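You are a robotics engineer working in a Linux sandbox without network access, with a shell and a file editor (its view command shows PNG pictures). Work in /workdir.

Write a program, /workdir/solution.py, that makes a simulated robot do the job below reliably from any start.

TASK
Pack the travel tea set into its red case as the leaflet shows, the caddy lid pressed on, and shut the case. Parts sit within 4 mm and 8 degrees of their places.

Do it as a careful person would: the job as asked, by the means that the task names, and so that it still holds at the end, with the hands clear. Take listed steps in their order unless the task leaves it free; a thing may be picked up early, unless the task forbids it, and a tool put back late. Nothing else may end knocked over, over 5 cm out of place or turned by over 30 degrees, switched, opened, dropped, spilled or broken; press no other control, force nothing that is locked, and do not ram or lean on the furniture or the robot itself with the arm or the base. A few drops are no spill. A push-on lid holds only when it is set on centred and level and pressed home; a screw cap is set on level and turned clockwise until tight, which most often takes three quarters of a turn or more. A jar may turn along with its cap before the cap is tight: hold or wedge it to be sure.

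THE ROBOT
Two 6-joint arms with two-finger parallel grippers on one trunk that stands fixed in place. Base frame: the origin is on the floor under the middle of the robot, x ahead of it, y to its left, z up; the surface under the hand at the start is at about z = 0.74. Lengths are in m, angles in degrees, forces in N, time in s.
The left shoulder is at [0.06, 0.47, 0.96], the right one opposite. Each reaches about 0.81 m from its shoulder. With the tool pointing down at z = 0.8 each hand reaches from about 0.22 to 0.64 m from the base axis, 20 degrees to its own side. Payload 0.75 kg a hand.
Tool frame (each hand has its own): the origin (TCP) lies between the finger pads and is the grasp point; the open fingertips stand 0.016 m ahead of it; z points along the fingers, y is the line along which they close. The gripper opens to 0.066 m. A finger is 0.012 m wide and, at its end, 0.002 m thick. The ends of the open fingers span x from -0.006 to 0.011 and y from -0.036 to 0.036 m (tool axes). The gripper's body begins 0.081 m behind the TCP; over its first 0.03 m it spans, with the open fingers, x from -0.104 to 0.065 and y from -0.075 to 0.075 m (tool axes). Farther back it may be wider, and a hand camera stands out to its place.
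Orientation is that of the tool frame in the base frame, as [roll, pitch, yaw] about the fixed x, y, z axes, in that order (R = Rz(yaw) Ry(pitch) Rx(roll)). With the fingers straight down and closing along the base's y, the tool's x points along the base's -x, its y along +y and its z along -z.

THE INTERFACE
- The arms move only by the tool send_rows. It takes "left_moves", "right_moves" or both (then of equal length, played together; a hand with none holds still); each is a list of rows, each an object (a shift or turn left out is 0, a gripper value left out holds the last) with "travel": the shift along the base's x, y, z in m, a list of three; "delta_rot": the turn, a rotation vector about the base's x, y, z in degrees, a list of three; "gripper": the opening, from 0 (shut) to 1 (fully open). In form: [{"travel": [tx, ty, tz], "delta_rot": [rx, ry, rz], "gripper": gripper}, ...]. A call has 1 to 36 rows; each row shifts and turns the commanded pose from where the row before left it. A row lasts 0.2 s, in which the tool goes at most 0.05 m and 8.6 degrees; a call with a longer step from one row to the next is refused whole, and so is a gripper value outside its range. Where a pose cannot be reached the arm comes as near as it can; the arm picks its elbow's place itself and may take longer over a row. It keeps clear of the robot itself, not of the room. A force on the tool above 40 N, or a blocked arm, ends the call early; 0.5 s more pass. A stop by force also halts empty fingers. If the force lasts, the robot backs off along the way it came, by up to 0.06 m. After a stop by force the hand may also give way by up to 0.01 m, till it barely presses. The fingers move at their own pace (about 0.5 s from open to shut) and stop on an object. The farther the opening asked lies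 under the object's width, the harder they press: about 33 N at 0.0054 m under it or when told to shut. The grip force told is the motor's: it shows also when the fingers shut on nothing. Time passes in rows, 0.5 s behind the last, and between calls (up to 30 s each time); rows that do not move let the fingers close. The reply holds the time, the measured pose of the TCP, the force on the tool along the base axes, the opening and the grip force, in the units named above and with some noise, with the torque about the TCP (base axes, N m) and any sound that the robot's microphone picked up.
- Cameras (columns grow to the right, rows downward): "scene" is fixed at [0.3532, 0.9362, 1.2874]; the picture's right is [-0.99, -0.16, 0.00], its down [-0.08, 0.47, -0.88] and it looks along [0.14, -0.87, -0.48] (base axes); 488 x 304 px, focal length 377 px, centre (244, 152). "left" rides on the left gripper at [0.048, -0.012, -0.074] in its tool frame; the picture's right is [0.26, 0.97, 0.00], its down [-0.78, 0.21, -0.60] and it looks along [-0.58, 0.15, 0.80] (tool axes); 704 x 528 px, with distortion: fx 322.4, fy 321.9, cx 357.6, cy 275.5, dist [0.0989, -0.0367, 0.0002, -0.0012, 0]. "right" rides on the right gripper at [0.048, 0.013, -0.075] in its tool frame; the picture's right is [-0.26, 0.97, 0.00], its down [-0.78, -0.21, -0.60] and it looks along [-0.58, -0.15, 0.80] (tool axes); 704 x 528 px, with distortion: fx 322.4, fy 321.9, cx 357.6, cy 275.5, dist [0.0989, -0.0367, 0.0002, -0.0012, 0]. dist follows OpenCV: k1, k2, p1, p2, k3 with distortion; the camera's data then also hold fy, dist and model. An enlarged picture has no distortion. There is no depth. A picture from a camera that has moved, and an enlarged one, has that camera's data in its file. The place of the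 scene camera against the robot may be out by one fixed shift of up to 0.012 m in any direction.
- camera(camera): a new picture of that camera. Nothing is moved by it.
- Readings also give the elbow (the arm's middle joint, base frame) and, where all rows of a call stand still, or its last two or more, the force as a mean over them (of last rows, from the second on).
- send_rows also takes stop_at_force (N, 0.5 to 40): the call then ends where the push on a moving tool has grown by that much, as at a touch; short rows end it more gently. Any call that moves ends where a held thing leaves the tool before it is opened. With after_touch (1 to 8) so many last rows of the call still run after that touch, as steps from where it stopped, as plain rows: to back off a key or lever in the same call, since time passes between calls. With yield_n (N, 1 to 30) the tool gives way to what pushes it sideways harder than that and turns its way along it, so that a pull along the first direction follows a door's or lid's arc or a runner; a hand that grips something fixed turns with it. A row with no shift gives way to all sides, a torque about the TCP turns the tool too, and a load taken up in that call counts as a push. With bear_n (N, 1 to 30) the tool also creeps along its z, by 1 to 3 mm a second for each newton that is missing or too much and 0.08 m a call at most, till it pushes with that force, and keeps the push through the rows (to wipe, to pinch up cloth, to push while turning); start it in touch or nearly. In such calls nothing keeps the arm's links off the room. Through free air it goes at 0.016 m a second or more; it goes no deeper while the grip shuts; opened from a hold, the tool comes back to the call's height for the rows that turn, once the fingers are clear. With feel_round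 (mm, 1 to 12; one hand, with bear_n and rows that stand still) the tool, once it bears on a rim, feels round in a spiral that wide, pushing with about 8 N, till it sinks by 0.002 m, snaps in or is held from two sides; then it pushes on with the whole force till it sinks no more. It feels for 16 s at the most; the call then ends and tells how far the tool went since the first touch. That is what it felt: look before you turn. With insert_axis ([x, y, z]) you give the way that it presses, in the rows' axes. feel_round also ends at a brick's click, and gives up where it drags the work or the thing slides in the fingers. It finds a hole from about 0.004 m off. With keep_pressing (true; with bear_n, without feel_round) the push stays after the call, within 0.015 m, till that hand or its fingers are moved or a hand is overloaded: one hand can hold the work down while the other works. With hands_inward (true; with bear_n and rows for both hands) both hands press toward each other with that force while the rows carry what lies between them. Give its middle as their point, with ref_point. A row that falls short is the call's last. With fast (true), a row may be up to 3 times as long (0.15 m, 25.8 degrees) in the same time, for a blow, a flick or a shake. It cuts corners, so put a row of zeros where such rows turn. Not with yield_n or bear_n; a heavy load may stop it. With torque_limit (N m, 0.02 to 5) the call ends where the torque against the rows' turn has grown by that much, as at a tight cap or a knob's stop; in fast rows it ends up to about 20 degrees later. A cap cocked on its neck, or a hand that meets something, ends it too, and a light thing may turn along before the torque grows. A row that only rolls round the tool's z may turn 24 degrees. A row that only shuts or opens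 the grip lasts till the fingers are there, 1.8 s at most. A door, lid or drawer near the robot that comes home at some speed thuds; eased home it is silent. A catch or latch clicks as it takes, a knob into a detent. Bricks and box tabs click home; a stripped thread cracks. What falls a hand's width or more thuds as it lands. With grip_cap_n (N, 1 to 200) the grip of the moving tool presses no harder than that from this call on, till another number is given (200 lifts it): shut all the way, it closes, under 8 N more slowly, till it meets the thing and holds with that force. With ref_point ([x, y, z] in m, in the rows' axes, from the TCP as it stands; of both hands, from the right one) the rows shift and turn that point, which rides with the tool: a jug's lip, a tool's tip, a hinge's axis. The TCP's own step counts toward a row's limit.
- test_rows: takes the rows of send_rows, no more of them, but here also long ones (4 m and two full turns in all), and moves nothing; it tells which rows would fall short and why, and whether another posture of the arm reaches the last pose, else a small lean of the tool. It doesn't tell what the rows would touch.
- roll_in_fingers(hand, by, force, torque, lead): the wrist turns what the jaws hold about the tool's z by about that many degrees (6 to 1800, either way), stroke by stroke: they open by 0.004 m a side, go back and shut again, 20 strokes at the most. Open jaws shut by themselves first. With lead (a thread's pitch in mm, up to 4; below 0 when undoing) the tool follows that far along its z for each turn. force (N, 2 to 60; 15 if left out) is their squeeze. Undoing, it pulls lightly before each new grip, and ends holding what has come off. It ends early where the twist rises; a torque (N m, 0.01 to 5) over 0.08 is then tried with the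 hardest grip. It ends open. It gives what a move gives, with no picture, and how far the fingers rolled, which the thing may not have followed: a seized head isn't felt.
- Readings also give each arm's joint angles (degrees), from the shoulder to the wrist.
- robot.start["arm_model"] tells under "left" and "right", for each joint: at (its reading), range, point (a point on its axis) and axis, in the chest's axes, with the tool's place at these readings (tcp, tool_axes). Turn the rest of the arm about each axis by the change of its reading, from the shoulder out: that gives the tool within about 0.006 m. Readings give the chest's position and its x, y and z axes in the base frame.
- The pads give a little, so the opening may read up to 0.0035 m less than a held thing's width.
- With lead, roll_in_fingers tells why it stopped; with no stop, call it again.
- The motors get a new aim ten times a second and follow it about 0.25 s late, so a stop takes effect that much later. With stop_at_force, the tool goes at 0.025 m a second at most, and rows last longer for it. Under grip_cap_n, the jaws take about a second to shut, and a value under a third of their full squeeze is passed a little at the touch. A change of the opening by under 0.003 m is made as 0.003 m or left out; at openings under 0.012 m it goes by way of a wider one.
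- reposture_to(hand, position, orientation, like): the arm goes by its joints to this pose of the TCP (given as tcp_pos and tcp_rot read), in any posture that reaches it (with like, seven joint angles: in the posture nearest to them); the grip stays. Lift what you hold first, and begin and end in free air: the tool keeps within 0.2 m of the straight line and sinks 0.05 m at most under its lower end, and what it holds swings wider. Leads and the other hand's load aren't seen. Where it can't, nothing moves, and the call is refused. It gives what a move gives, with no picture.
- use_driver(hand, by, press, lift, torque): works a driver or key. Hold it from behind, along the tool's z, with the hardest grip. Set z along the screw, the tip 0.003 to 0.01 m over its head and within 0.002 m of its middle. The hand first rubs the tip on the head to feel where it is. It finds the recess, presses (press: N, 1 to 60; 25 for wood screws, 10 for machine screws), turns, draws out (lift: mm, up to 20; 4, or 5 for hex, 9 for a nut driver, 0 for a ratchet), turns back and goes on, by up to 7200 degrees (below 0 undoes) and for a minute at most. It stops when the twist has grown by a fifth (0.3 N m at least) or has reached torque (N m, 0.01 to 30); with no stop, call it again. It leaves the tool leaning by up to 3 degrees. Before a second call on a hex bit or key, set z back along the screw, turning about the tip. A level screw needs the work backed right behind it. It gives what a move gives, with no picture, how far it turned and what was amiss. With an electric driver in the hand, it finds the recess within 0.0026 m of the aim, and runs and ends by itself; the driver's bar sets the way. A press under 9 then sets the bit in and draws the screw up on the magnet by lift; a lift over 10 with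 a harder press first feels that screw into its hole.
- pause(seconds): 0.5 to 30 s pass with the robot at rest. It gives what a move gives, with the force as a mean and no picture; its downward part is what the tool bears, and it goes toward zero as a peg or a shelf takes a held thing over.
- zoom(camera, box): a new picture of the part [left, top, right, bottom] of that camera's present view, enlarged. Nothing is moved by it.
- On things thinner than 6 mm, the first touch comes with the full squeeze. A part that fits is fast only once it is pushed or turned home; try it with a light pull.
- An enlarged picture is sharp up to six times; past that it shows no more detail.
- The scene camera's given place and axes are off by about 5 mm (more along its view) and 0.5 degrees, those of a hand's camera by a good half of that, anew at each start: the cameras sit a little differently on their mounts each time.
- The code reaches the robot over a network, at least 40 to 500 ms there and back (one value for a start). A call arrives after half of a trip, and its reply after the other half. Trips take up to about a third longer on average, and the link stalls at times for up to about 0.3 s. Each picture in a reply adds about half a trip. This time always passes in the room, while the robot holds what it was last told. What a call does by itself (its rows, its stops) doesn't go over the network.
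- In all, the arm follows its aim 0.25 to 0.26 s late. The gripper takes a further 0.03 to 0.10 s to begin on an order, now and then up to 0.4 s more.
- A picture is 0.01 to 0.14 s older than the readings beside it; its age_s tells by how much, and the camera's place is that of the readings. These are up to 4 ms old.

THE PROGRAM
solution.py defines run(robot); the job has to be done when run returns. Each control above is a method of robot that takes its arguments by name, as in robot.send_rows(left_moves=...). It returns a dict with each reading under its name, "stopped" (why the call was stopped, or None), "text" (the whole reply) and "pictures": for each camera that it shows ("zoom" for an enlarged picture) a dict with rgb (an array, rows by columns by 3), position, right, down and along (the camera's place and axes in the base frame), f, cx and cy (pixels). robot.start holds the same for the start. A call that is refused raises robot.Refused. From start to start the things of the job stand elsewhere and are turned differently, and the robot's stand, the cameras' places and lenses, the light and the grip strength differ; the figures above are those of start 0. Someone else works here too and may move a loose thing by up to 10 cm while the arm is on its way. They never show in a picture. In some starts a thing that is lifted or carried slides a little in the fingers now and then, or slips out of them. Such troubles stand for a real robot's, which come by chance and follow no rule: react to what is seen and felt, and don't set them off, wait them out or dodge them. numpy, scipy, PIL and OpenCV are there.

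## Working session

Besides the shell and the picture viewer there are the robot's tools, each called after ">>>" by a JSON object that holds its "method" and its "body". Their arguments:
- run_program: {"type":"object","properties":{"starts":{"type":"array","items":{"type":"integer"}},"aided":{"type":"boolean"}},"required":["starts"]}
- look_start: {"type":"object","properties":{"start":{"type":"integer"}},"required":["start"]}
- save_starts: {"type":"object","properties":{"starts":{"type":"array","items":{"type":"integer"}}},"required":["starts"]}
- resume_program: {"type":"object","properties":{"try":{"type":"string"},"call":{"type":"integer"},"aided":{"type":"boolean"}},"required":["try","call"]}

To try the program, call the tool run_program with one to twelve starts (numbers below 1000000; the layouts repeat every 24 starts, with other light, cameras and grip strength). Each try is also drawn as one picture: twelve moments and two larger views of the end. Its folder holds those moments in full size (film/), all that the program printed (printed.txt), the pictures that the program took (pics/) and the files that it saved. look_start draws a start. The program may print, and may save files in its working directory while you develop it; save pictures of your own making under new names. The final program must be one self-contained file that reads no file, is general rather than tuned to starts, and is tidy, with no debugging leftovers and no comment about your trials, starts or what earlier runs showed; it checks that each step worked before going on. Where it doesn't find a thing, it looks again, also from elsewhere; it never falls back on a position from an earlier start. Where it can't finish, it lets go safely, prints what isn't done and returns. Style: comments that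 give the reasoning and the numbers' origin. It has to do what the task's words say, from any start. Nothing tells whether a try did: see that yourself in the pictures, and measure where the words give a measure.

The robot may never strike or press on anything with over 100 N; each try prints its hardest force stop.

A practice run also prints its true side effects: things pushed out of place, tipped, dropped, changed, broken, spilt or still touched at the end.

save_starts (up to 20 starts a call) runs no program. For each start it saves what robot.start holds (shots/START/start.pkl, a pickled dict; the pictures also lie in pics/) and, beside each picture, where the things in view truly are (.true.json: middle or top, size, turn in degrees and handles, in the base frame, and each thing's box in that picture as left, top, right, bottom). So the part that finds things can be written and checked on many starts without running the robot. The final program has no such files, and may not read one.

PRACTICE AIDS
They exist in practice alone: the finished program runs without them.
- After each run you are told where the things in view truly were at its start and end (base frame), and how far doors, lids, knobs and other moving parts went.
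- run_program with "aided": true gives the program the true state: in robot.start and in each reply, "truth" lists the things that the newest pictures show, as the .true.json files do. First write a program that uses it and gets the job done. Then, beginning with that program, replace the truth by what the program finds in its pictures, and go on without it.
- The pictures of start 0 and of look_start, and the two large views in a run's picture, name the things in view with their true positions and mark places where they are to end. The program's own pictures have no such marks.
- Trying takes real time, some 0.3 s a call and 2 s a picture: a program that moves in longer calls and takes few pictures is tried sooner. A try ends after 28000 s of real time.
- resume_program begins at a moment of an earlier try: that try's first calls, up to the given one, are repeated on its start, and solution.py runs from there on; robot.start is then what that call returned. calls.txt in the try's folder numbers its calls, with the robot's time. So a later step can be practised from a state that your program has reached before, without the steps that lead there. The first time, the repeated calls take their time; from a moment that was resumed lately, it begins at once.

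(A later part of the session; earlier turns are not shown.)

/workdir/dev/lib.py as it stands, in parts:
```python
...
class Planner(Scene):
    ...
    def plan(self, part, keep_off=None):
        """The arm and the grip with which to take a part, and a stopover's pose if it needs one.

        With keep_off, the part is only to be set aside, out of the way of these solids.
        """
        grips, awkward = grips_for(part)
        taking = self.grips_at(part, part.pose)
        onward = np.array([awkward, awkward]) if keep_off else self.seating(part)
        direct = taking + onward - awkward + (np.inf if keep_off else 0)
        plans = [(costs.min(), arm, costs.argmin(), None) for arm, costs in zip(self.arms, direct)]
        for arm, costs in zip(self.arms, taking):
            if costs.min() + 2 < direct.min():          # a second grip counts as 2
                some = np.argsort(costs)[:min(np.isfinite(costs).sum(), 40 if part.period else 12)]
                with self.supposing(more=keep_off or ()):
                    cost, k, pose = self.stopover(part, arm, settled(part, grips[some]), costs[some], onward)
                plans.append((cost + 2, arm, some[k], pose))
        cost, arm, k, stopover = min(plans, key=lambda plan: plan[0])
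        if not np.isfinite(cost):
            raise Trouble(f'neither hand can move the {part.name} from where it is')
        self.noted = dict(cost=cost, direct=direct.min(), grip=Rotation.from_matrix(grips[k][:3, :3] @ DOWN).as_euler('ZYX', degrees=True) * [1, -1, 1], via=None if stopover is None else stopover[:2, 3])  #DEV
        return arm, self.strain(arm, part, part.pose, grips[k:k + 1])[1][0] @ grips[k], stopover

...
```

```bash
cd /workdir/dev; for s in 36 42 46 28; do echo "-- $s"; grep -E "XX (done|FAIL|skip|could|topple)|toppled|Trouble|\] plan|taken" ../runs/031_start$s/notes.txt | awk '{k=substr($1,2)+0; if(k>80)print}' | sed -E 's/ +/ /g; s/PRINT Trouble: the/T:/; s/cost=.*grip=//; s/XX //; s/(toppled [a-z 0-9]+ 0\.[0-9]+).*/\1/; s/topple trouble.*/tt/; s/ via=None//; s/(done [a-z 1]+)\[[^]]*\]/\1/' | cut -c1-70 | tr '\n' ';' | fold -w 4000; echo; done
```

```text
-- 36
[117] toppled teapot 232 0.70;[117] plan teapot right [180.,35.,0.];[154] toppled teapot 76 0.21;[154] taken teapot 0.18 ;[154] done teapot  ([0.427, -0.316, 0.769], 0) ;[187] tt;[198] toppled jug 329 0.78;[198] plan jug left [180.,40.,0.];[233] toppled jug 159 0.36;[233] taken jug 0.65 ;[233] done jug  ([0.329, 0.371, 0.774], 0) ;[274] toppled caddy lid 160 0.36;[280] toppled caddy lid 160 0.29;[292] toppled caddy lid 349 0.35;[306] toppled caddy lid 311 0.31;[336] toppled caddy lid 228 0.31;[336] taken caddy lid 0.24 ;[336] done caddy lid  ;[376] toppled basket 312 0.70;[376] plan basket left [0.,-25.,0.];[412] toppled basket 137 0.35;[412] taken basket 0.70 ;[412] done basket  ([0.518, 0.267, 0.762], 0) ;[453] toppled caddy 457 0.82;[453] plan caddy left [0.,-35.,0.];[489] toppled caddy 108 0.28;[489] taken caddy 0.30 ;[489] done caddy  ([0.397, 0.158, 0.77], 0) ;[523] tt;[533] toppled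 cup 1 142 0.34;[533] taken cup 0.67 ;[533] done cup 1  ([0.606, -0.266, 0.758], 0) ;
-- 42
[117] toppled caddy 323 0.73;[117] plan caddy left [0.,-35.,0.];[154] toppled caddy 175 0.28;[154] taken caddy 0.38 ;[154] done caddy  ([0.506, 0.358, 0.77], 0) ;[195] toppled teapot 223 0.67;[195] plan teapot right [180.,40.,0.];[235] taken teapot 0.26 ;[235] done teapot  ([0.326, 0.125, 0.769], 0) ;[268] tt;[278] toppled jug 307 0.80;[278] plan jug left [180.,40.,0.];[292] T: left arm: stopped in row 6 (left hand): the held thing left t;[302] toppled jug 291 0.76;[302] plan jug left [180.,40.,0.];[337] toppled jug 137 0.30;[337] taken jug 0.61 ;[337] done jug  ([0.374, 0.296, 0.774], 0) ;[375] toppled caddy lid 164 0.30;[381] toppled caddy lid 164 0.34;[394] toppled caddy lid 245 0.29;[407] toppled caddy lid 361 0.71;[407] plan caddy lid right [180.,45.,0.];[443] toppled caddy lid 149 0.34;[443] taken caddy lid 0.45 ;[443] done caddy lid  ([0.397, -0.226, 0.756], 0) ;[486] toppled basket 327 0.68;[486] plan basket left [180.,35.,0.];[524] toppled basket 155 0.33;[524] taken basket 0.72 ;[524] done basket  ([0.494, 0.462, 0.762], 0) ;[555] tt;[565] toppled cup 1 148 0.37;[565] taken cup 0.68 ;[565] done cup 1  ([0.439, 0.258, 0.758], 0) ;
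-- 46
[105] tt;[115] toppled cup 1 149 0.36;[115] taken cup 0.72 ;[115] done cup 1  ([0.378, 0.415, 0.758], 0) ;[158] toppled basket 364 0.75;[158] plan basket left [180.,35.,0.];[197] toppled basket 86 0.45;[197] taken basket 0.70 ;[197] done basket  ([0.572, 0.251, 0.762], 0) ;[204] could not topple the left arm: stopped in row 1 (left hand): the;[208] done caddy  ([0.335, 0.28, 0.77], 0) ;[210] could not topple the jug is not where it was ;[220] toppled jug 160 0.30;[220] taken jug 0.60 ;[220] done jug  ([0.409, 0.274, 0.774], 0) ;[253] tt;[263] toppled teapot 227 0.68;[263] plan teapot right [180.,35.,0.];[299] toppled teapot 56 0.42;[299] taken teapot 0.21 ;[299] done teapot  ([0.461, -0.283, 0.769], 0) ;[338] toppled caddy lid 120 0.38;[344] toppled caddy lid 123 0.37;[344] taken caddy lid 0.13 ;[344] done caddy lid  ;
-- 28
[115] toppled caddy lid 161 0.35;[121] toppled caddy lid 173 0.31;[133] toppled caddy lid 232 0.27;[146] toppled caddy lid 237 0.27;[175] toppled caddy lid 270 0.31;[175] T: caddy lid is nowhere to be seen ;[185] toppled caddy lid 134 0.30;[192] toppled caddy lid 158 0.33;[205] toppled caddy lid 203 0.28;[219] toppled caddy lid 281 0.28;[249] toppled caddy lid 222 0.27;[249] taken caddy lid 0.18 ;[249] done caddy lid  ;[290] toppled basket 316 0.70;[290] plan basket left [180.,35.,0.];[329] toppled basket 101 0.40;[329] taken basket 0.72 ;[329] done basket  ([0.53, 0.199, 0.762], 0) ;[344] tt;[354] taken caddy lid 0.13 ;[369] T: cup 1 is not where it was ;[379] toppled cup 1 134 0.35;[379] taken cup 0.56 ;[379] done cup 1  ([0.33, 0.326, 0.758], 0) ;[424] toppled caddy 117 0.39;[424] taken caddy 0.11 ;[424] done caddy  ;[453] tt;[463] toppled jug 341 0.79;[463] plan jug right [180.,40.,0.];[503] toppled jug 132 0.30;[503] taken jug 0.56 ;[503]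 done jug  ([0.328, -0.371, 0.774], 0) ;[541] toppled teapot 294 0.80;[541] plan teapot right [180.,35.,0.];[583] taken teapot 0.19 ;[583] done teapot  ([0.42, -0.526, 0.769], 0) ;
```

```bash
cd /workdir && python3 dev/build.py && wc -l src/*.py solution.py && ls runs | tail -5; cat dev/build.py
```

```text
2522 lines
   189 src/10_geometry.py
   219 src/20_things.py
   272 src/30_arm.py
   264 src/40_vision.py
   155 src/50_finding.py
   382 src/60_scene.py
   360 src/70_planning.py
   195 src/80_watching.py
   417 src/90_packing.py
  2522 solution.py
  4975 total
030_start47
031_start28
031_start36
031_start42
031_start46
#!/usr/bin/env python3
# build.py [final | experiment-file]
import glob,sys
src=''.join(open(f).read() for f in sorted(glob.glob('/workdir/src/[0-9]*.py')))
if sys.argv[1:]==['final']:
    src=''.join(l for l in src.splitlines(True) if '#DEV' not in l).rstrip()+'\n'
else:
    src+=open('/workdir/dev/devhead.py').read()
    open('/workdir/dev/lib.py','w').write(src)
    if sys.argv[1:]:src+=open(sys.argv[1]).read()
    src+='\n_run=run\ndef run(robot): dev_run(_run,robot)\n'
open('/workdir/solution.py','w').write(src);compile(src,'solution.py','exec');print(len(src.splitlines()),'lines')
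```

```bash
cd /workdir && cat src/90_packing.py
```

```text
# ---------------------------------------------------------------- packing

FIRM = 34                                   # N: push fits and catches take up to 25, the joints' friction some more


class Packer(Watcher):
    """Does the job, looking before and after each step."""

    unsure = False                          # whether there has been trouble since things were last seen
    under_way = False                       # whether a slide of the case has been begun and not ended

    # -- taking and leaving

    def reach_down(self, arm, tool):
        """Lowers the open fingers round what they are to grip."""
        left = arm.creep(PAD, carry(tool, PAD[None])[0], 7 * MM, 20 * MM)
        arm.relax()
        if left > 3 * MM:
            raise Trouble('something is in the way of the fingers')

    def take(self, arm, part, grip):
        arm.width = width_in(part, grip)
        self.travel(arm, backed_off(part, part.pose @ grip), opening_for(arm.width))
        view = View(arm)
        self.see_part([view], part)
        self.review(view, but=part)
        arm.settle(clear_of(part, part.pose @ grip), 3 * MM)
        self.reach_down(arm, part.pose @ grip)
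        self.see_part([View(arm)], part)
        arm.set_fingers(arm.width - 10 * MM)            # far enough under its width for the full squeeze
        note('opening', arm.opening / MM, 'width', part.width / MM)  #DEV
        arm.held, arm.hold = part, inverse(arm.tool) @ part.pose
        arm.hold[1, 3] -= carry(arm.hold @ grip, PAD[None])[0, 1]       # the fingers centre it
        arm.hold = inverse(settled(part, inverse(arm.hold)[None])[0])
        arm.settle(shifted(arm.tool, (HOVER + part.depth * bool(self.supports(part, part.pose))) * UP), 6 * MM)
        self.see_held(View(arm))

    def carry_over(self, arm, pose, height):
        """Brings the held part above a pose. Returns the turn, if any, that it is best set down with."""
        strain, turns = self.strain(arm, arm.held, pose, inverse(arm.hold)[None], spare=0)
        if not np.isfinite(strain[0]):
            raise Trouble(f'the {arm.held.name} cannot be set down as it is held')
        self.travel(arm, shifted(pose @ turns[0] @ inverse(arm.hold), height * UP))
        return turns[0]

    def let_go(self, arm):
        """Opens the fingers and lifts them off. Returns a view from there."""
        part = arm.held
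        arm.relax()
        part.pose, arm.held = arm.tool @ arm.hold, None
        arm.set_fingers(opening_for(arm.width))
        gripping = arm.tool
        arm.settle(clear_of(part, gripping), 5 * MM)
        arm.glide(backed_off(part, gripping))
        return View(arm)

    def set_aside(self, arm, pose):
        part = arm.held
        pose = pose @ self.carry_over(arm, pose, HOVER)
        view = View(arm)
        self.see_held(view)
        self.review(view)
        arm.settle(shifted(pose @ inverse(arm.hold), HOVER / 2 * UP), 3 * MM)
        arm.touch_down(arm.hold[:3, 3], pose[:3, 3])
        note('aside', ((arm.tool @ arm.hold)[:3, 3] - pose[:3, 3]) / MM)  #DEV
        view = self.let_go(arm)
        part.pose = upright((*part.pose[:2, 3], TABLE), yaw_of(part.pose))
        self.see_part([view], part)

    def put_down(self, arm):
        """Sets the held part on the table, at a place from which it can be taken afresh."""
        seating = self.seating(arm.held)
        for onward in (seating, np.zeros(seating.shape)):       # in a grip that will seat it, or else in any
            pose = self.stopover(arm.held, arm, inverse(arm.hold)[None], np.zeros(1), onward)[2]
            if pose is not None:
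                return self.set_aside(arm, pose)
        raise Trouble(f'there is no place to put the {arm.held.name} down')

    def stand_up(self, arm):
        """Sets the toppled part in the fingers on its foot, and looks which way round it then stands."""
        arm.hold = arm.hold @ arm.held.rest
        part = arm.held = self.exchange(arm.held, arm.held.standing)
        part.seen_at(arm.tool @ arm.hold)
        self.put_down(arm)
        self.lose(part)
        self.find_lost()

    # -- seating

    def take_aim(self, arm):
        """One picture of the held part and its seat: most errors are the same for both, and drop out."""
        view, part = View(arm), arm.held
        if not self.see_held(view):
            raise Trouble(f'the {part.name} cannot be made out in the fingers')
        self.see_case(view)
        if part.below is not None:
            fit = self.fit_home([view], part.below, 2 * MM)
            if fit.hits > 25 and fit.share > 0.5:
                part.below.pose = fit.pose

    def insert(self, arm, seat):
        """Lowers the held part into a seat, or else lifts it off again. Tells whether it is well inside."""
        part = arm.held
        # A bar's length is hard to judge. So the end by the camera goes in first, a little short,
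        # and slides up to the slot's end; the slot's sides then guide the rest.
        ahead = np.array([part.is_bar * np.sign(arm.hold[0, 0]), 0, 0])
        first = arm.hold @ frame(part.radius * ahead)
        entry = seat @ frame((part.radius - 3.5 * MM) * ahead, turn('y', 4 * DEG * ahead[0]))
        inside, onward = entry[:3, 3] + (part.depth - 3 * MM) * UP, seat[:3, :3] @ ahead
        # Only a little way up: should the stopper have caught after all, the caddy stays in its hole.
        above = shifted(entry @ inverse(first), (part.depth + 8 * MM) * UP)
        arm.settle(above, 3 * MM)
        arm.creep(first[:3, 3], inside + 5.5 * MM * UP, 3 * MM, 20 * MM)
        if arm.creep(first[:3, 3], inside, 1.5 * MM, 7 * MM) < 1.5 * MM:
            if part.is_bar:
                arm.creep(first[:3, 3], inside + 5.5 * MM * onward, 2 * MM, 7 * MM, onward)
            gripped = carry(inverse(arm.hold), PAD[None]) * np.abs(ahead)
            left = arm.creep(carry(arm.hold, gripped)[0], carry(seat, gripped + MM * ahead)[0],
                             3 * MM, (3 if part.is_tight else 9) * MM)
            if part.is_tight or left < 0.6 * part.depth:    # what is tight goes no deeper by itself
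                return True
        arm.glide(above)
        return False

    def seat(self, arm):
        part = arm.held
        spin = self.carry_over(arm, part.seat(self.case), part.depth + HOVER)
        for attempt in range(5 if part.is_bar else 10):     # each miss swings a bar further in the fingers
            self.take_aim(arm)
            # If it keeps landing on the rim, the aim itself may be off: it is then varied, along a spiral.
            varied = turn('z', 2.4 * attempt) @ (0.15 * MM * max(attempt - 1, 0), 0, 0)
            if self.insert(arm, shifted(part.seat(self.case) @ spin, varied)):
                break
        else:
            raise Trouble(f'the {part.name} does not go into its seat')
        view = self.let_go(arm)
        self.see_case(view)
        part.pose = part.seat(self.case) @ spin
        if not part.period:
            self.see_part([view], part)
        if part.period or not (part.is_tight or self.sits_well(part)):
            self.see_from_above(part, view)

    def misfit(self, part):
        """How far a part is off its seat, as a share of the 4 mm allowed, or of 6 of the 8 degrees."""
        off = inverse(part.seat(self.case)) @ part.pose
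        aside = carry(off, part.height / 2 * UP[None])[0, :2]
        proud = np.max(part.corners(off)[:, 2]) - np.max(part.corners(np.eye(4))[:, 2])
        twist = wrap(yaw_of(off), part.period) if part.period else 0
        return max(norm([*aside, proud]) / (4 * MM), norm([tilt_of(off), twist, part.roll]) / (6 * DEG))

    def sits_well(self, part):
        return part.snapped if part.snaps else self.misfit(part) < 1

    def press(self, places, without):
        """Presses on one of the places with shut fingers, harder and harder until something snaps in.

        Returns how far above the place the fingertips were in the end.
        """
        arm, tool, tip = self.plan_push(places, without)
        place = carry(tool, tip[None])[0]
        self.travel(arm, shifted(tool, HOVER * UP), 0)
        arm.settle(shifted(tool, HOVER / 2 * UP), 3 * MM)
        arm.touch_down(tip, place)
        touching, height = arm.joints, (arm.place_of(tip) - place)[2]
        for push in np.arange(6, FIRM + 1, 4):
            if self.heard_catch():
                break
            try:
                arm.bear_down(touching, push)
            except Trouble:
                if push < 30:
                    raise
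                break                       # with the friction that it reads, the robot's own limit is reached
            height = (arm.place_of(tip) - place)[2]
            note('  push', push, arm.force, (arm.place_of(tip) - place) / MM)  #DEV
        arm.relax()
        arm.glide(shifted(tool, HOVER * UP))
        arm.set_fingers(0.03)               # so that the camera sees between them
        return height

    def heard_catch(self):
        return any(sound in arm.heard for arm in self.arms for sound in ('snap', 'click'))

    def listen_afresh(self):
        for arm in self.arms:
            arm.heard = ''

    def press_home(self, part):
        self.press(carry(part.pose, part.height * UP[None]), [part])
        part.snapped = self.heard_catch()
        view = View(self.busy)
        self.see_case(view)
        self.see_part([view], part)

    def bring(self, part, arm, grip, stopover):
        note('plan', part.name, arm.side, **self.noted)  #DEV
        self.take(arm, part, grip)
        self.listen_afresh()
        if stopover is not None:
            self.set_aside(arm, stopover)
        elif isinstance(part, Toppled):
            self.stand_up(arm)
        else:
            self.seat(arm)

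    def move(self, part, keep_off=None):
        """Brings a part to its seat or a step nearer to it; with keep_off, out of the way of these solids."""
        for _ in range(4):
            try:
                plan = self.plan(part, keep_off)
            except Trouble:
                if keep_off or self.can_pack(part):
                    self.bring(*self.plan_clearing(part, keep_off))
                else:
                    self.place_case()
            else:
                return self.bring(part, *plan)
        raise Trouble(f'the {part.name} stays hemmed in')

    def pack(self, part):
        presses = 0
        for _ in range(6):
            if self.sits_well(part) and (presses or part.snapped or not part.is_tight):
                part.pose = upright((*part.pose[:2, 3], part.seat(self.case)[2, 3]), yaw_of(part.pose))
                part.packed = True
                return
            if part.is_tight and self.misfit(part) < 2.8 and presses < 3:
                self.press_home(part)
                presses += 1
            else:
                self.move(part)
                presses = 0
        raise Trouble(f'the {part.name} does not come to sit in its place')

    def sort_cups(self):
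        """The cups are alike, so each is to go to the hole on its own side."""
        cups = [part for part in self.loose_parts() if part.kind == 'cup']
        for cup, pose in zip(cups, sorted((cup.pose for cup in cups), key=lambda pose: (inverse(self.case) @ pose)[0, 3])):
            cup.pose = pose

    def inspect(self):
        """Looks at all that can still be seen in the case, and packs again what has left its place."""
        tops = list({part.stack: part for part in self.parts}.values())     # the last of each stack
        for part in tops:
            if not part.packed:
                self.pack(part)
        points = np.concatenate([carry(part.pose, part.outline[::12, 0]) for part in tops])
        views = self.anchored(self.scan(self.nearest_first(self.case[:3, 3])[0], points, 3, (0.18, 0.3)))
        if not views:
            raise Trouble('the packed case cannot be seen')
        for part in tops:
            self.see_part(views, part)
            part.packed = self.sits_well(part)
            if not part.packed:
                raise Trouble(f'the {part.name} has left its place')

    # -- the case

    def stroke(self, path):
        """Pinches the foam and slides the case some way along a path. Returns the rest of the path."""
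        arm, grip, width, steps = self.plan_stroke(path)
        self.travel(arm, shifted(self.case @ grip, 0.04 * UP), opening_for(width))
        view = View(arm)
        self.see_case(view)
        self.review(view)
        arm.settle(shifted(self.case @ grip, 0.02 * UP), 3 * MM)
        self.reach_down(arm, self.case @ grip)
        arm.set_fingers(width - 10 * MM)
        note('pinch', arm.opening / MM, width / MM)  #DEV
        hold, trim = inverse(arm.tool) @ self.case, arm.trim
        try:
            for case in path[:steps]:
                arm.follow(shifted(case @ inverse(hold), MM * UP), pace=0.3)
                # The trim makes up for the case's drag, but must not build up against the table.
                arm.trim = trim + 0.8 * (arm.trim - trim)
                note('  slid', as_six(inverse(case) @ arm.tool @ hold) / ([MM] * 3 + [DEG] * 3), arm.force, arm.opening / MM)  #DEV
        finally:
            arm.trim, case = trim, arm.tool @ hold
            self.put_case(upright((*case[:2, 3], FOAM_TOP), yaw_of(case)))
        arm.relax()
        arm.set_fingers(opening_for(width))
        arm.settle(shifted(arm.tool, 0.04 * UP), 6 * MM)
        self.find_case_again()
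        return path[steps:]

    def place_case(self):
        """Slides the case to where the hands can work in it, unless they can as it stands."""
        for _ in range(3):
            if not self.under_way and self.is_workable():
                return
            self.under_way = False
            goal, swing, parts = self.plan_case()
            path = self.slide_to(goal, swing)
            # What the tray and the open lid sweep over, with 2 cm to spare.
            swept = [Solid.between(case, (-0.18, -0.135, -0.03), (0.18, 0.23, 0.03)) for case in path[::-3]]
            for part in parts:
                self.move(part, swept + case_solids(goal))
            self.under_way = True
            while len(path):
                path = self.stroke(path)
            self.under_way = False

    def lower_lid(self):
        """Leads the lid down by its handle, held so lightly that the bar turns in the fingers."""
        cost, arm, rows = self.plan_lid()
        if not np.isfinite(cost):
            raise Trouble('neither hand can reach the handle')
        note('lid', arm.side, cost, rows[::4].ravel() / DEG)  #DEV
        tools = np.concatenate([self.handle_grips(row[0], row[None, 1:]) for row in rows])
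        back = frame((0, 0, -0.03))
        self.travel(arm, tools[0] @ back, 24 * MM)
        arm.settle(tools[0], 2 * MM)
        arm.send([arm.aim] * 6, 0, grip_cap_n=8)
        for tool, angle in zip(tools[1:], rows[1:, 0]):
            if not 3 * MM < arm.opening < 15 * MM:          # the bar is 10 mm thick, and the pads give
                raise Trouble('the handle is not in the fingers')
            arm.follow(tool, pace=0.3 if angle > 10 * DEG else 0.1, free=False)
            self.lid_angle = angle
            note('  lid', angle / DEG, (arm.place_of(PAD) - carry(tool, PAD[None])[0]) / MM, arm.force, arm.opening / MM)  #DEV
        arm.relax()
        arm.set_fingers(20 * MM, grip_cap_n=200)
        arm.glide(arm.tool @ back)

    def shut(self):
        if self.lid_angle > 4 * DEG:
            self.listen_afresh()
            self.lower_lid()
        near_front = grid(span(60, 30) * MM, (-85 * MM,), (HINGE[2] + LID_DEPTH,))
        height = self.press(carry(self.case, near_front), ['lid'])
        note('shut', self.heard_catch(), height / MM)  #DEV
        if not self.heard_catch() and height > 3 * MM:
            raise Trouble('the lid does not go down')

    # -- going on after trouble

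    def withdraw(self, arm):
        """Frees the hand from whatever it was at: straight up, or back along the fingers if there is more room."""
        arm.relax()
        if arm.held:
            with contextlib.suppress(Trouble):
                self.feel_held(arm)
        if not arm.held and arm.squeeze > 3:
            arm.set_fingers(opening_for(arm.opening), grip_cap_n=200)
        steps = grid((0,), (0,), np.arange(0.01, 0.051, 0.01))
        ways = [shifted(arm.tool, steps), arm.tool @ frame(-steps)][:1 if arm.held else 2]
        ways = [way[np.minimum.accumulate(arm.leeway(way)) > -3 * DEG] for way in ways]
        solids = self.solids([arm.held, 'lost'])
        rooms = [min(arm.clearance(way, solids, arm.opening).min(), 2 * MM) if len(way) else -1 for way in ways]
        if max(rooms) > -1:
            arm.follow(ways[np.argmax(rooms)])

    def regroup(self):
        """After trouble nothing is taken for granted: the hand is freed, and the things are seen afresh."""
        self.withdraw(self.busy)
        if self.lid_angle < LID_OPEN:
            self.see_lid()
        else:
            self.find_case_again()
        self.find_lost()
        for arm in self.arms:
            if arm.held:
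                self.put_down(arm)
        for _ in range(6):
            toppled = [part for part in self.parts if isinstance(part, Toppled)]
            if not toppled:
                return
            self.move(toppled[0])
        raise Trouble(f'the {toppled[0].name} does not come to stand')

    def insist(self, step, *things):
        for attempt in range(7):
            try:
                if self.unsure:
                    self.regroup()
                self.unsure = False
                mark(' '.join([step.__name__] + [thing.name for thing in things]) + "'" * attempt)  #DEV
                return step(*things)
            except Trouble as trouble:
                print('Trouble:', trouble)
                self.unsure = True
        raise Trouble('no way on was found')

    def do_job(self):
        self.calibrate()
        self.survey()
        with contextlib.suppress(Trouble):  # it is tried again when a part can't be packed otherwise
            self.insist(self.place_case)
        self.sort_cups()
        for part in self.parts:
            self.insist(self.pack, part.standing)
        self.insist(self.inspect)
        self.insist(self.shut)

    def clear_hands(self):
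        for arm in sorted(self.arms, key=lambda arm: arm is not self.busy):
            try:
                if arm.held:
                    self.put_down(arm)
                self.park(arm)
            except Trouble as trouble:
                print(f'The {arm.side} hand stays where it is:', trouble)


def run(robot):
    packer = Packer(robot)
    try:
        packer.do_job()
        print('The tea set is packed and the case is shut.')
    except Trouble as trouble:
        unpacked = [part.name for part in packer.parts if not part.packed]
        print(f'Not done, as {trouble}. The case is not shut. Not packed:', ', '.join(unpacked) or 'nothing')
        with contextlib.suppress(Trouble):
            packer.withdraw(packer.busy)
    packer.clear_hands()
```

```bash
cd /workdir && cat src/80_watching.py
```

```text
# ---------------------------------------------------------------- seeing things again

class Watcher(Planner):
    """Keeps the scene up to date, as things slide, fall or are moved by someone else."""

    def hide(self, view, outline, pose, without):
        """Masks whatever stands between the camera and an outline."""
        points = carry(pose, outline[:, 0]) + 3 * MM * UP       # clear of what it stands on
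        return view.mask([solid for solid in self.solids(without + ['lost'])
                          if solid.hides(view.eye[:3, 3], points).any()])

    def nearest_first(self, place):
        """The arms, first the one that more easily looks at a place."""
        return sorted(self.arms, key=lambda arm: norm(place - arm.shoulder) - 0.15 * (arm is self.busy))

    # -- the case

    def fit_case(self, view):
        self.hide(view, FOAM_OUTLINE, self.case, ['tray'])
        return Fit([view], FOAM_OUTLINE, self.case, [3 * MM, 3 * MM, 0.5 * MM, 0.1 * DEG, 0.1 * DEG, DEG],
                   (12, 8, 5, 3, 2), signed=True)

    def see_case(self, view):
        """Finds the foam as this camera sees it from here, if it shows at all."""
        fit = self.fit_case(view)
        shown('case', view, FOAM_OUTLINE, fit, as_six(inverse(self.case) @ fit.pose))  #DEV
        if fit.seen >= 20:
            if fit.share < 0.4:
                raise Trouble('the case is not where it was')
            self.put_case(fit.pose)

    def anchored(self, views):
        """Copies of the views, each with its camera's pose made to agree with the foam that it shows."""
        views = [copy.copy(view) for view in views]
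        for view in views:
            fit = self.fit_case(view)
            if fit.hits > 30 and fit.share > 0.5:
                view.eye = self.case @ inverse(fit.pose) @ view.eye
        return views

    def find_case_again(self):
        """Looks at the whole case from some way off, for where it stands and how far its lid is open."""
        for arm in self.nearest_first(self.case[:3, 3]) * 3:
            for view in self.scan(arm, carry(self.case, FOAM_OUTLINE[::4, 0]), 1, (0.25, 0.45)):
                fits = [self.fit_case(view)]
                for guess in search_case(view.mask([]))[:4] if fits[0].share < 0.7 else []:
                    with self.supposing(case=upright((*guess.pose[:2, 3], FOAM_TOP), yaw_of(guess.pose))):
                        fits.append(self.fit_case(view))
                fit = max(fits, key=lambda fit: fit.hits)
                shown('case', view, FOAM_OUTLINE, fit, as_six(inverse(self.case) @ fit.pose))  #DEV
                if fit.hits > 30 and fit.share > 0.55:
                    return self.put_case(fit.pose)
        raise Trouble('the case cannot be made out')

    def see_lid(self):
        """Finds how far the lid is open."""
        outline, angles = lid_outline(), np.arange(0, LID_OPEN + DEG, DEG)
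        points = carry(lid_pose(self.case, self.lid_angle), outline[::5, 0]) + 0.02 * UP
        views = [view.mask([]) for view in self.scan(self.busy, points, 2, (0.25, 0.45))]
        if not views:
            raise Trouble('the lid cannot be seen')
        lid = inverse(self.case) @ ranked(views, outline, lid_pose(self.case, angles), 3)[0]
        self.lid_angle = tilt_of(lid)
        note('lid at', self.lid_angle / DEG)  #DEV

    # -- the parts

    def exchange(self, part, other):
        """From now on knows a part in its other form, standing or toppled."""
        self.parts[self.parts.index(part)] = other
        return other

    def lose(self, part):
        """Notes that a part is not where it was. Returns the trouble that this is."""
        place, part = np.r_[part.pose[:2, 3], TABLE], self.exchange(part, part.standing)
        part.lost_at, part.pose, part.packed = place, None, False
        return Trouble(f'the {part.name} is not where it was')

    def feel_held(self, arm):
        """The pads give by up to 3.5 mm; fingers that have shut twice as far are empty."""
        part = arm.held
        part.pose = arm.tool @ arm.hold
        if arm.opening < max(arm.width - 7 * MM, 0.5 * MM):
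            arm.held = None
            raise self.lose(part)

    def see_held(self, view):
        """Finds how the part lies in the fingers, where it may have slid or swung. Tells whether it could."""
        arm, part = view.arm, view.arm.held
        self.feel_held(arm)
        pad = view.tool @ frame(PAD)
        in_pad = frame(-PAD) @ arm.hold
        outline = moved(part.edges(), in_pad)
        fits = []
        for reach in (1, 3):
            moves = small_move(grid(span(3 * reach, 1) * MM, (0,), span(4 * reach, 1) * MM,
                                    (0,), span(9 * reach, 1.5) * DEG, (0,)))
            fits.append(locate([view.mask([])], outline, pad @ moves, 2, [2 * MM] * 3 + [2 * DEG, 5 * DEG, 2 * DEG]))
            if fits[-1].share > 0.6:
                break
        fit = max(fits, key=lambda fit: fit.hits)
        shown('held', view, outline, fit, as_six(inverse(pad) @ fit.pose))  #DEV
        if fit.share > 0.35:
            part.pose = fit.pose @ in_pad
            arm.hold = inverse(view.tool) @ part.pose
        return fit.share > 0.35

    def fit_home(self, views, part, within):
        """Fits a part as sitting right down in its seat, up to that far from where it is thought to be."""
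        outline, shifts = part.edges(sunk=True), span(within, MM)
        home = upright((*part.pose[:2, 3], part.seat(self.case)[2, 3]), yaw_of(part.pose))
        for view in views:
            self.hide(view, outline, home, [part] + self.supports(part, home))
        fit = locate(views, outline, home @ frame(grid(shifts, shifts, (0,))), 1.5,
                     [within, within, 0.1 * MM, 0.1 * DEG, 0.1 * DEG, 3 * DEG])
        shown(part.name, views[0], outline, fit, as_six(inverse(part.seat(self.case)) @ fit.pose))  #DEV
        return fit

    def fit_seated(self, views, part):
        """Fits a part at its seat: as being home, unless it clearly stands proud or askew."""
        home, outline = self.fit_home(views, part, 4 * MM), part.edges(sunk=True)
        if home.share < 0.8:
            guess = part.pose if tilt_of(part.pose) > 5 * DEG else shifted(home.pose, 4 * MM * UP)
            askew = fit_askew(views, part, outline, guess)
            if askew.hits > max(1.2 * home.hits, 20) and askew.share > 0.55 and askew.pose[2, 3] > home.pose[2, 3] - MM:
                shown(part.name, views[0], outline, askew, as_six(inverse(part.seat(self.case)) @ askew.pose))  #DEV
                return askew
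        return home

    def see_part(self, views, part):
        """Finds a part near where it was."""
        if self.at_seat(part, part.pose):
            fit = self.fit_seated(views, part)
        else:
            fit = fit_standing([self.hide(view, part.outline, part.pose, [part]) for view in views],
                               part, part.pose, afresh=False)
            shown(part.name, views[0], part.edges(), fit, as_six(inverse(part.pose) @ fit.pose))  #DEV
        # A part that is there bears out over half of its outline, the wood's grain about a third.
        if fit.share < 0.45 or off_colour(views, part, fit.pose) > 0.28:
            note('hue', off_colour(views, part, fit.pose))  #DEV
            raise self.lose(part)
        part.seen_at(fit.pose)

    def see_from_above(self, part, close_view):
        """A second look at a seated part, from where all of it shows and a spout stands out from the foam."""
        views = self.anchored(self.scan(self.busy, carry(part.pose, part.edges(sunk=True)[::4, 0]), 2, (0.14, 0.22)))
        self.see_part(views + [close_view], part)
        if views and part.spout is not None:
            part.pose = turned_to_spout(views, part, part.pose)
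        note('above', part.name, self.misfit(part), wrap(yaw_of(part.pose) - yaw_of(self.case)) / DEG, yaw_of(part.pose) / DEG, [t['yaw'] for t in truth_of(part.name)])  #DEV

    def review(self, view, but=None):
        """Checks the loose parts that a view shows well, since any of them may have been moved."""
        for part in self.loose_parts():
            ray = view.eye[:3, 3] - part.pose[:3, 3] - part.height * UP
            if part is not but and norm(ray) < 0.3 and ray[2] > 0.4 * norm(ray):
                if self.hide(view, part.outline, part.pose, [part]).trace(part.outline, part.pose)[2].mean() > 0.4:
                    self.see_part([view], part)

    def see_toppled(self, views, part, chart):
        """Finds a part that lies on its side, if it does."""
        fits = [fit for floor in (TABLE, FOAM_TOP)
                for fit in search_toppled(views, part.toppled, chart, floor, self.solids(['lost']))]
        fit = max(fits, key=lambda fit: fit.hits * fit.share, default=None)
        if fit: note('toppled', part.name, fit.hits, fit.share, fit.pose[:3, 3] / MM, yaw_of(fit.pose) / DEG)  #DEV
        if fit and fit.hits > 100 and fit.share > 0.55:
            self.exchange(part, part.toppled).seen_at(fit.pose)

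    def find_lost(self):
        """Looks for the parts that have gone, round about where they were and then ever further."""
        for radius in (0.14, 0.14, 0.3, 0.3, 1.0):
            lost = [part for part in self.parts if part.pose is None]
            if not lost:
                return
            middle = lost[0].lost_at
            points = middle + grid(span(radius, 0.02), span(radius, 0.02), (0.03,))
            points = points[(norm(points - middle) < radius) & (self.table.distance(points) < 0)]
            arms = self.nearest_first(middle)[:1 if radius < 0.2 else 2]
            views = [view for arm in arms for view in self.scan(arm, points, 3 if radius < 1 else 7, (0.2, 0.4))]
            if views:
                chart = Chart(points.min(0) - 0.08, points.max(0) + 0.08, 1.5 * MM)
                for part in lost:           # it may be in its seat after all, or have fallen over
                    if norm((part.seat(self.case)[:3, 3] - part.lost_at)[:2]) < 0.03:
                        part.pose = part.seat(self.case)
                        with contextlib.suppress(Trouble):
                            self.see_part(self.anchored(views), part)
                    if part.pose is None and part.toppled:
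                        self.see_toppled(views, part, chart)
                # What has slipped from the fingers may also stand in a hole, on the foam or on the bars.
                self.identify(views, chart, (TABLE, FOAM_TOP - 16 * MM, FOAM_TOP - 8 * MM, FOAM_TOP, FOAM_TOP + 9 * MM))
        for part in self.parts:
            if part.pose is None:
                raise Trouble(f'the {part.name} is nowhere to be seen')
```

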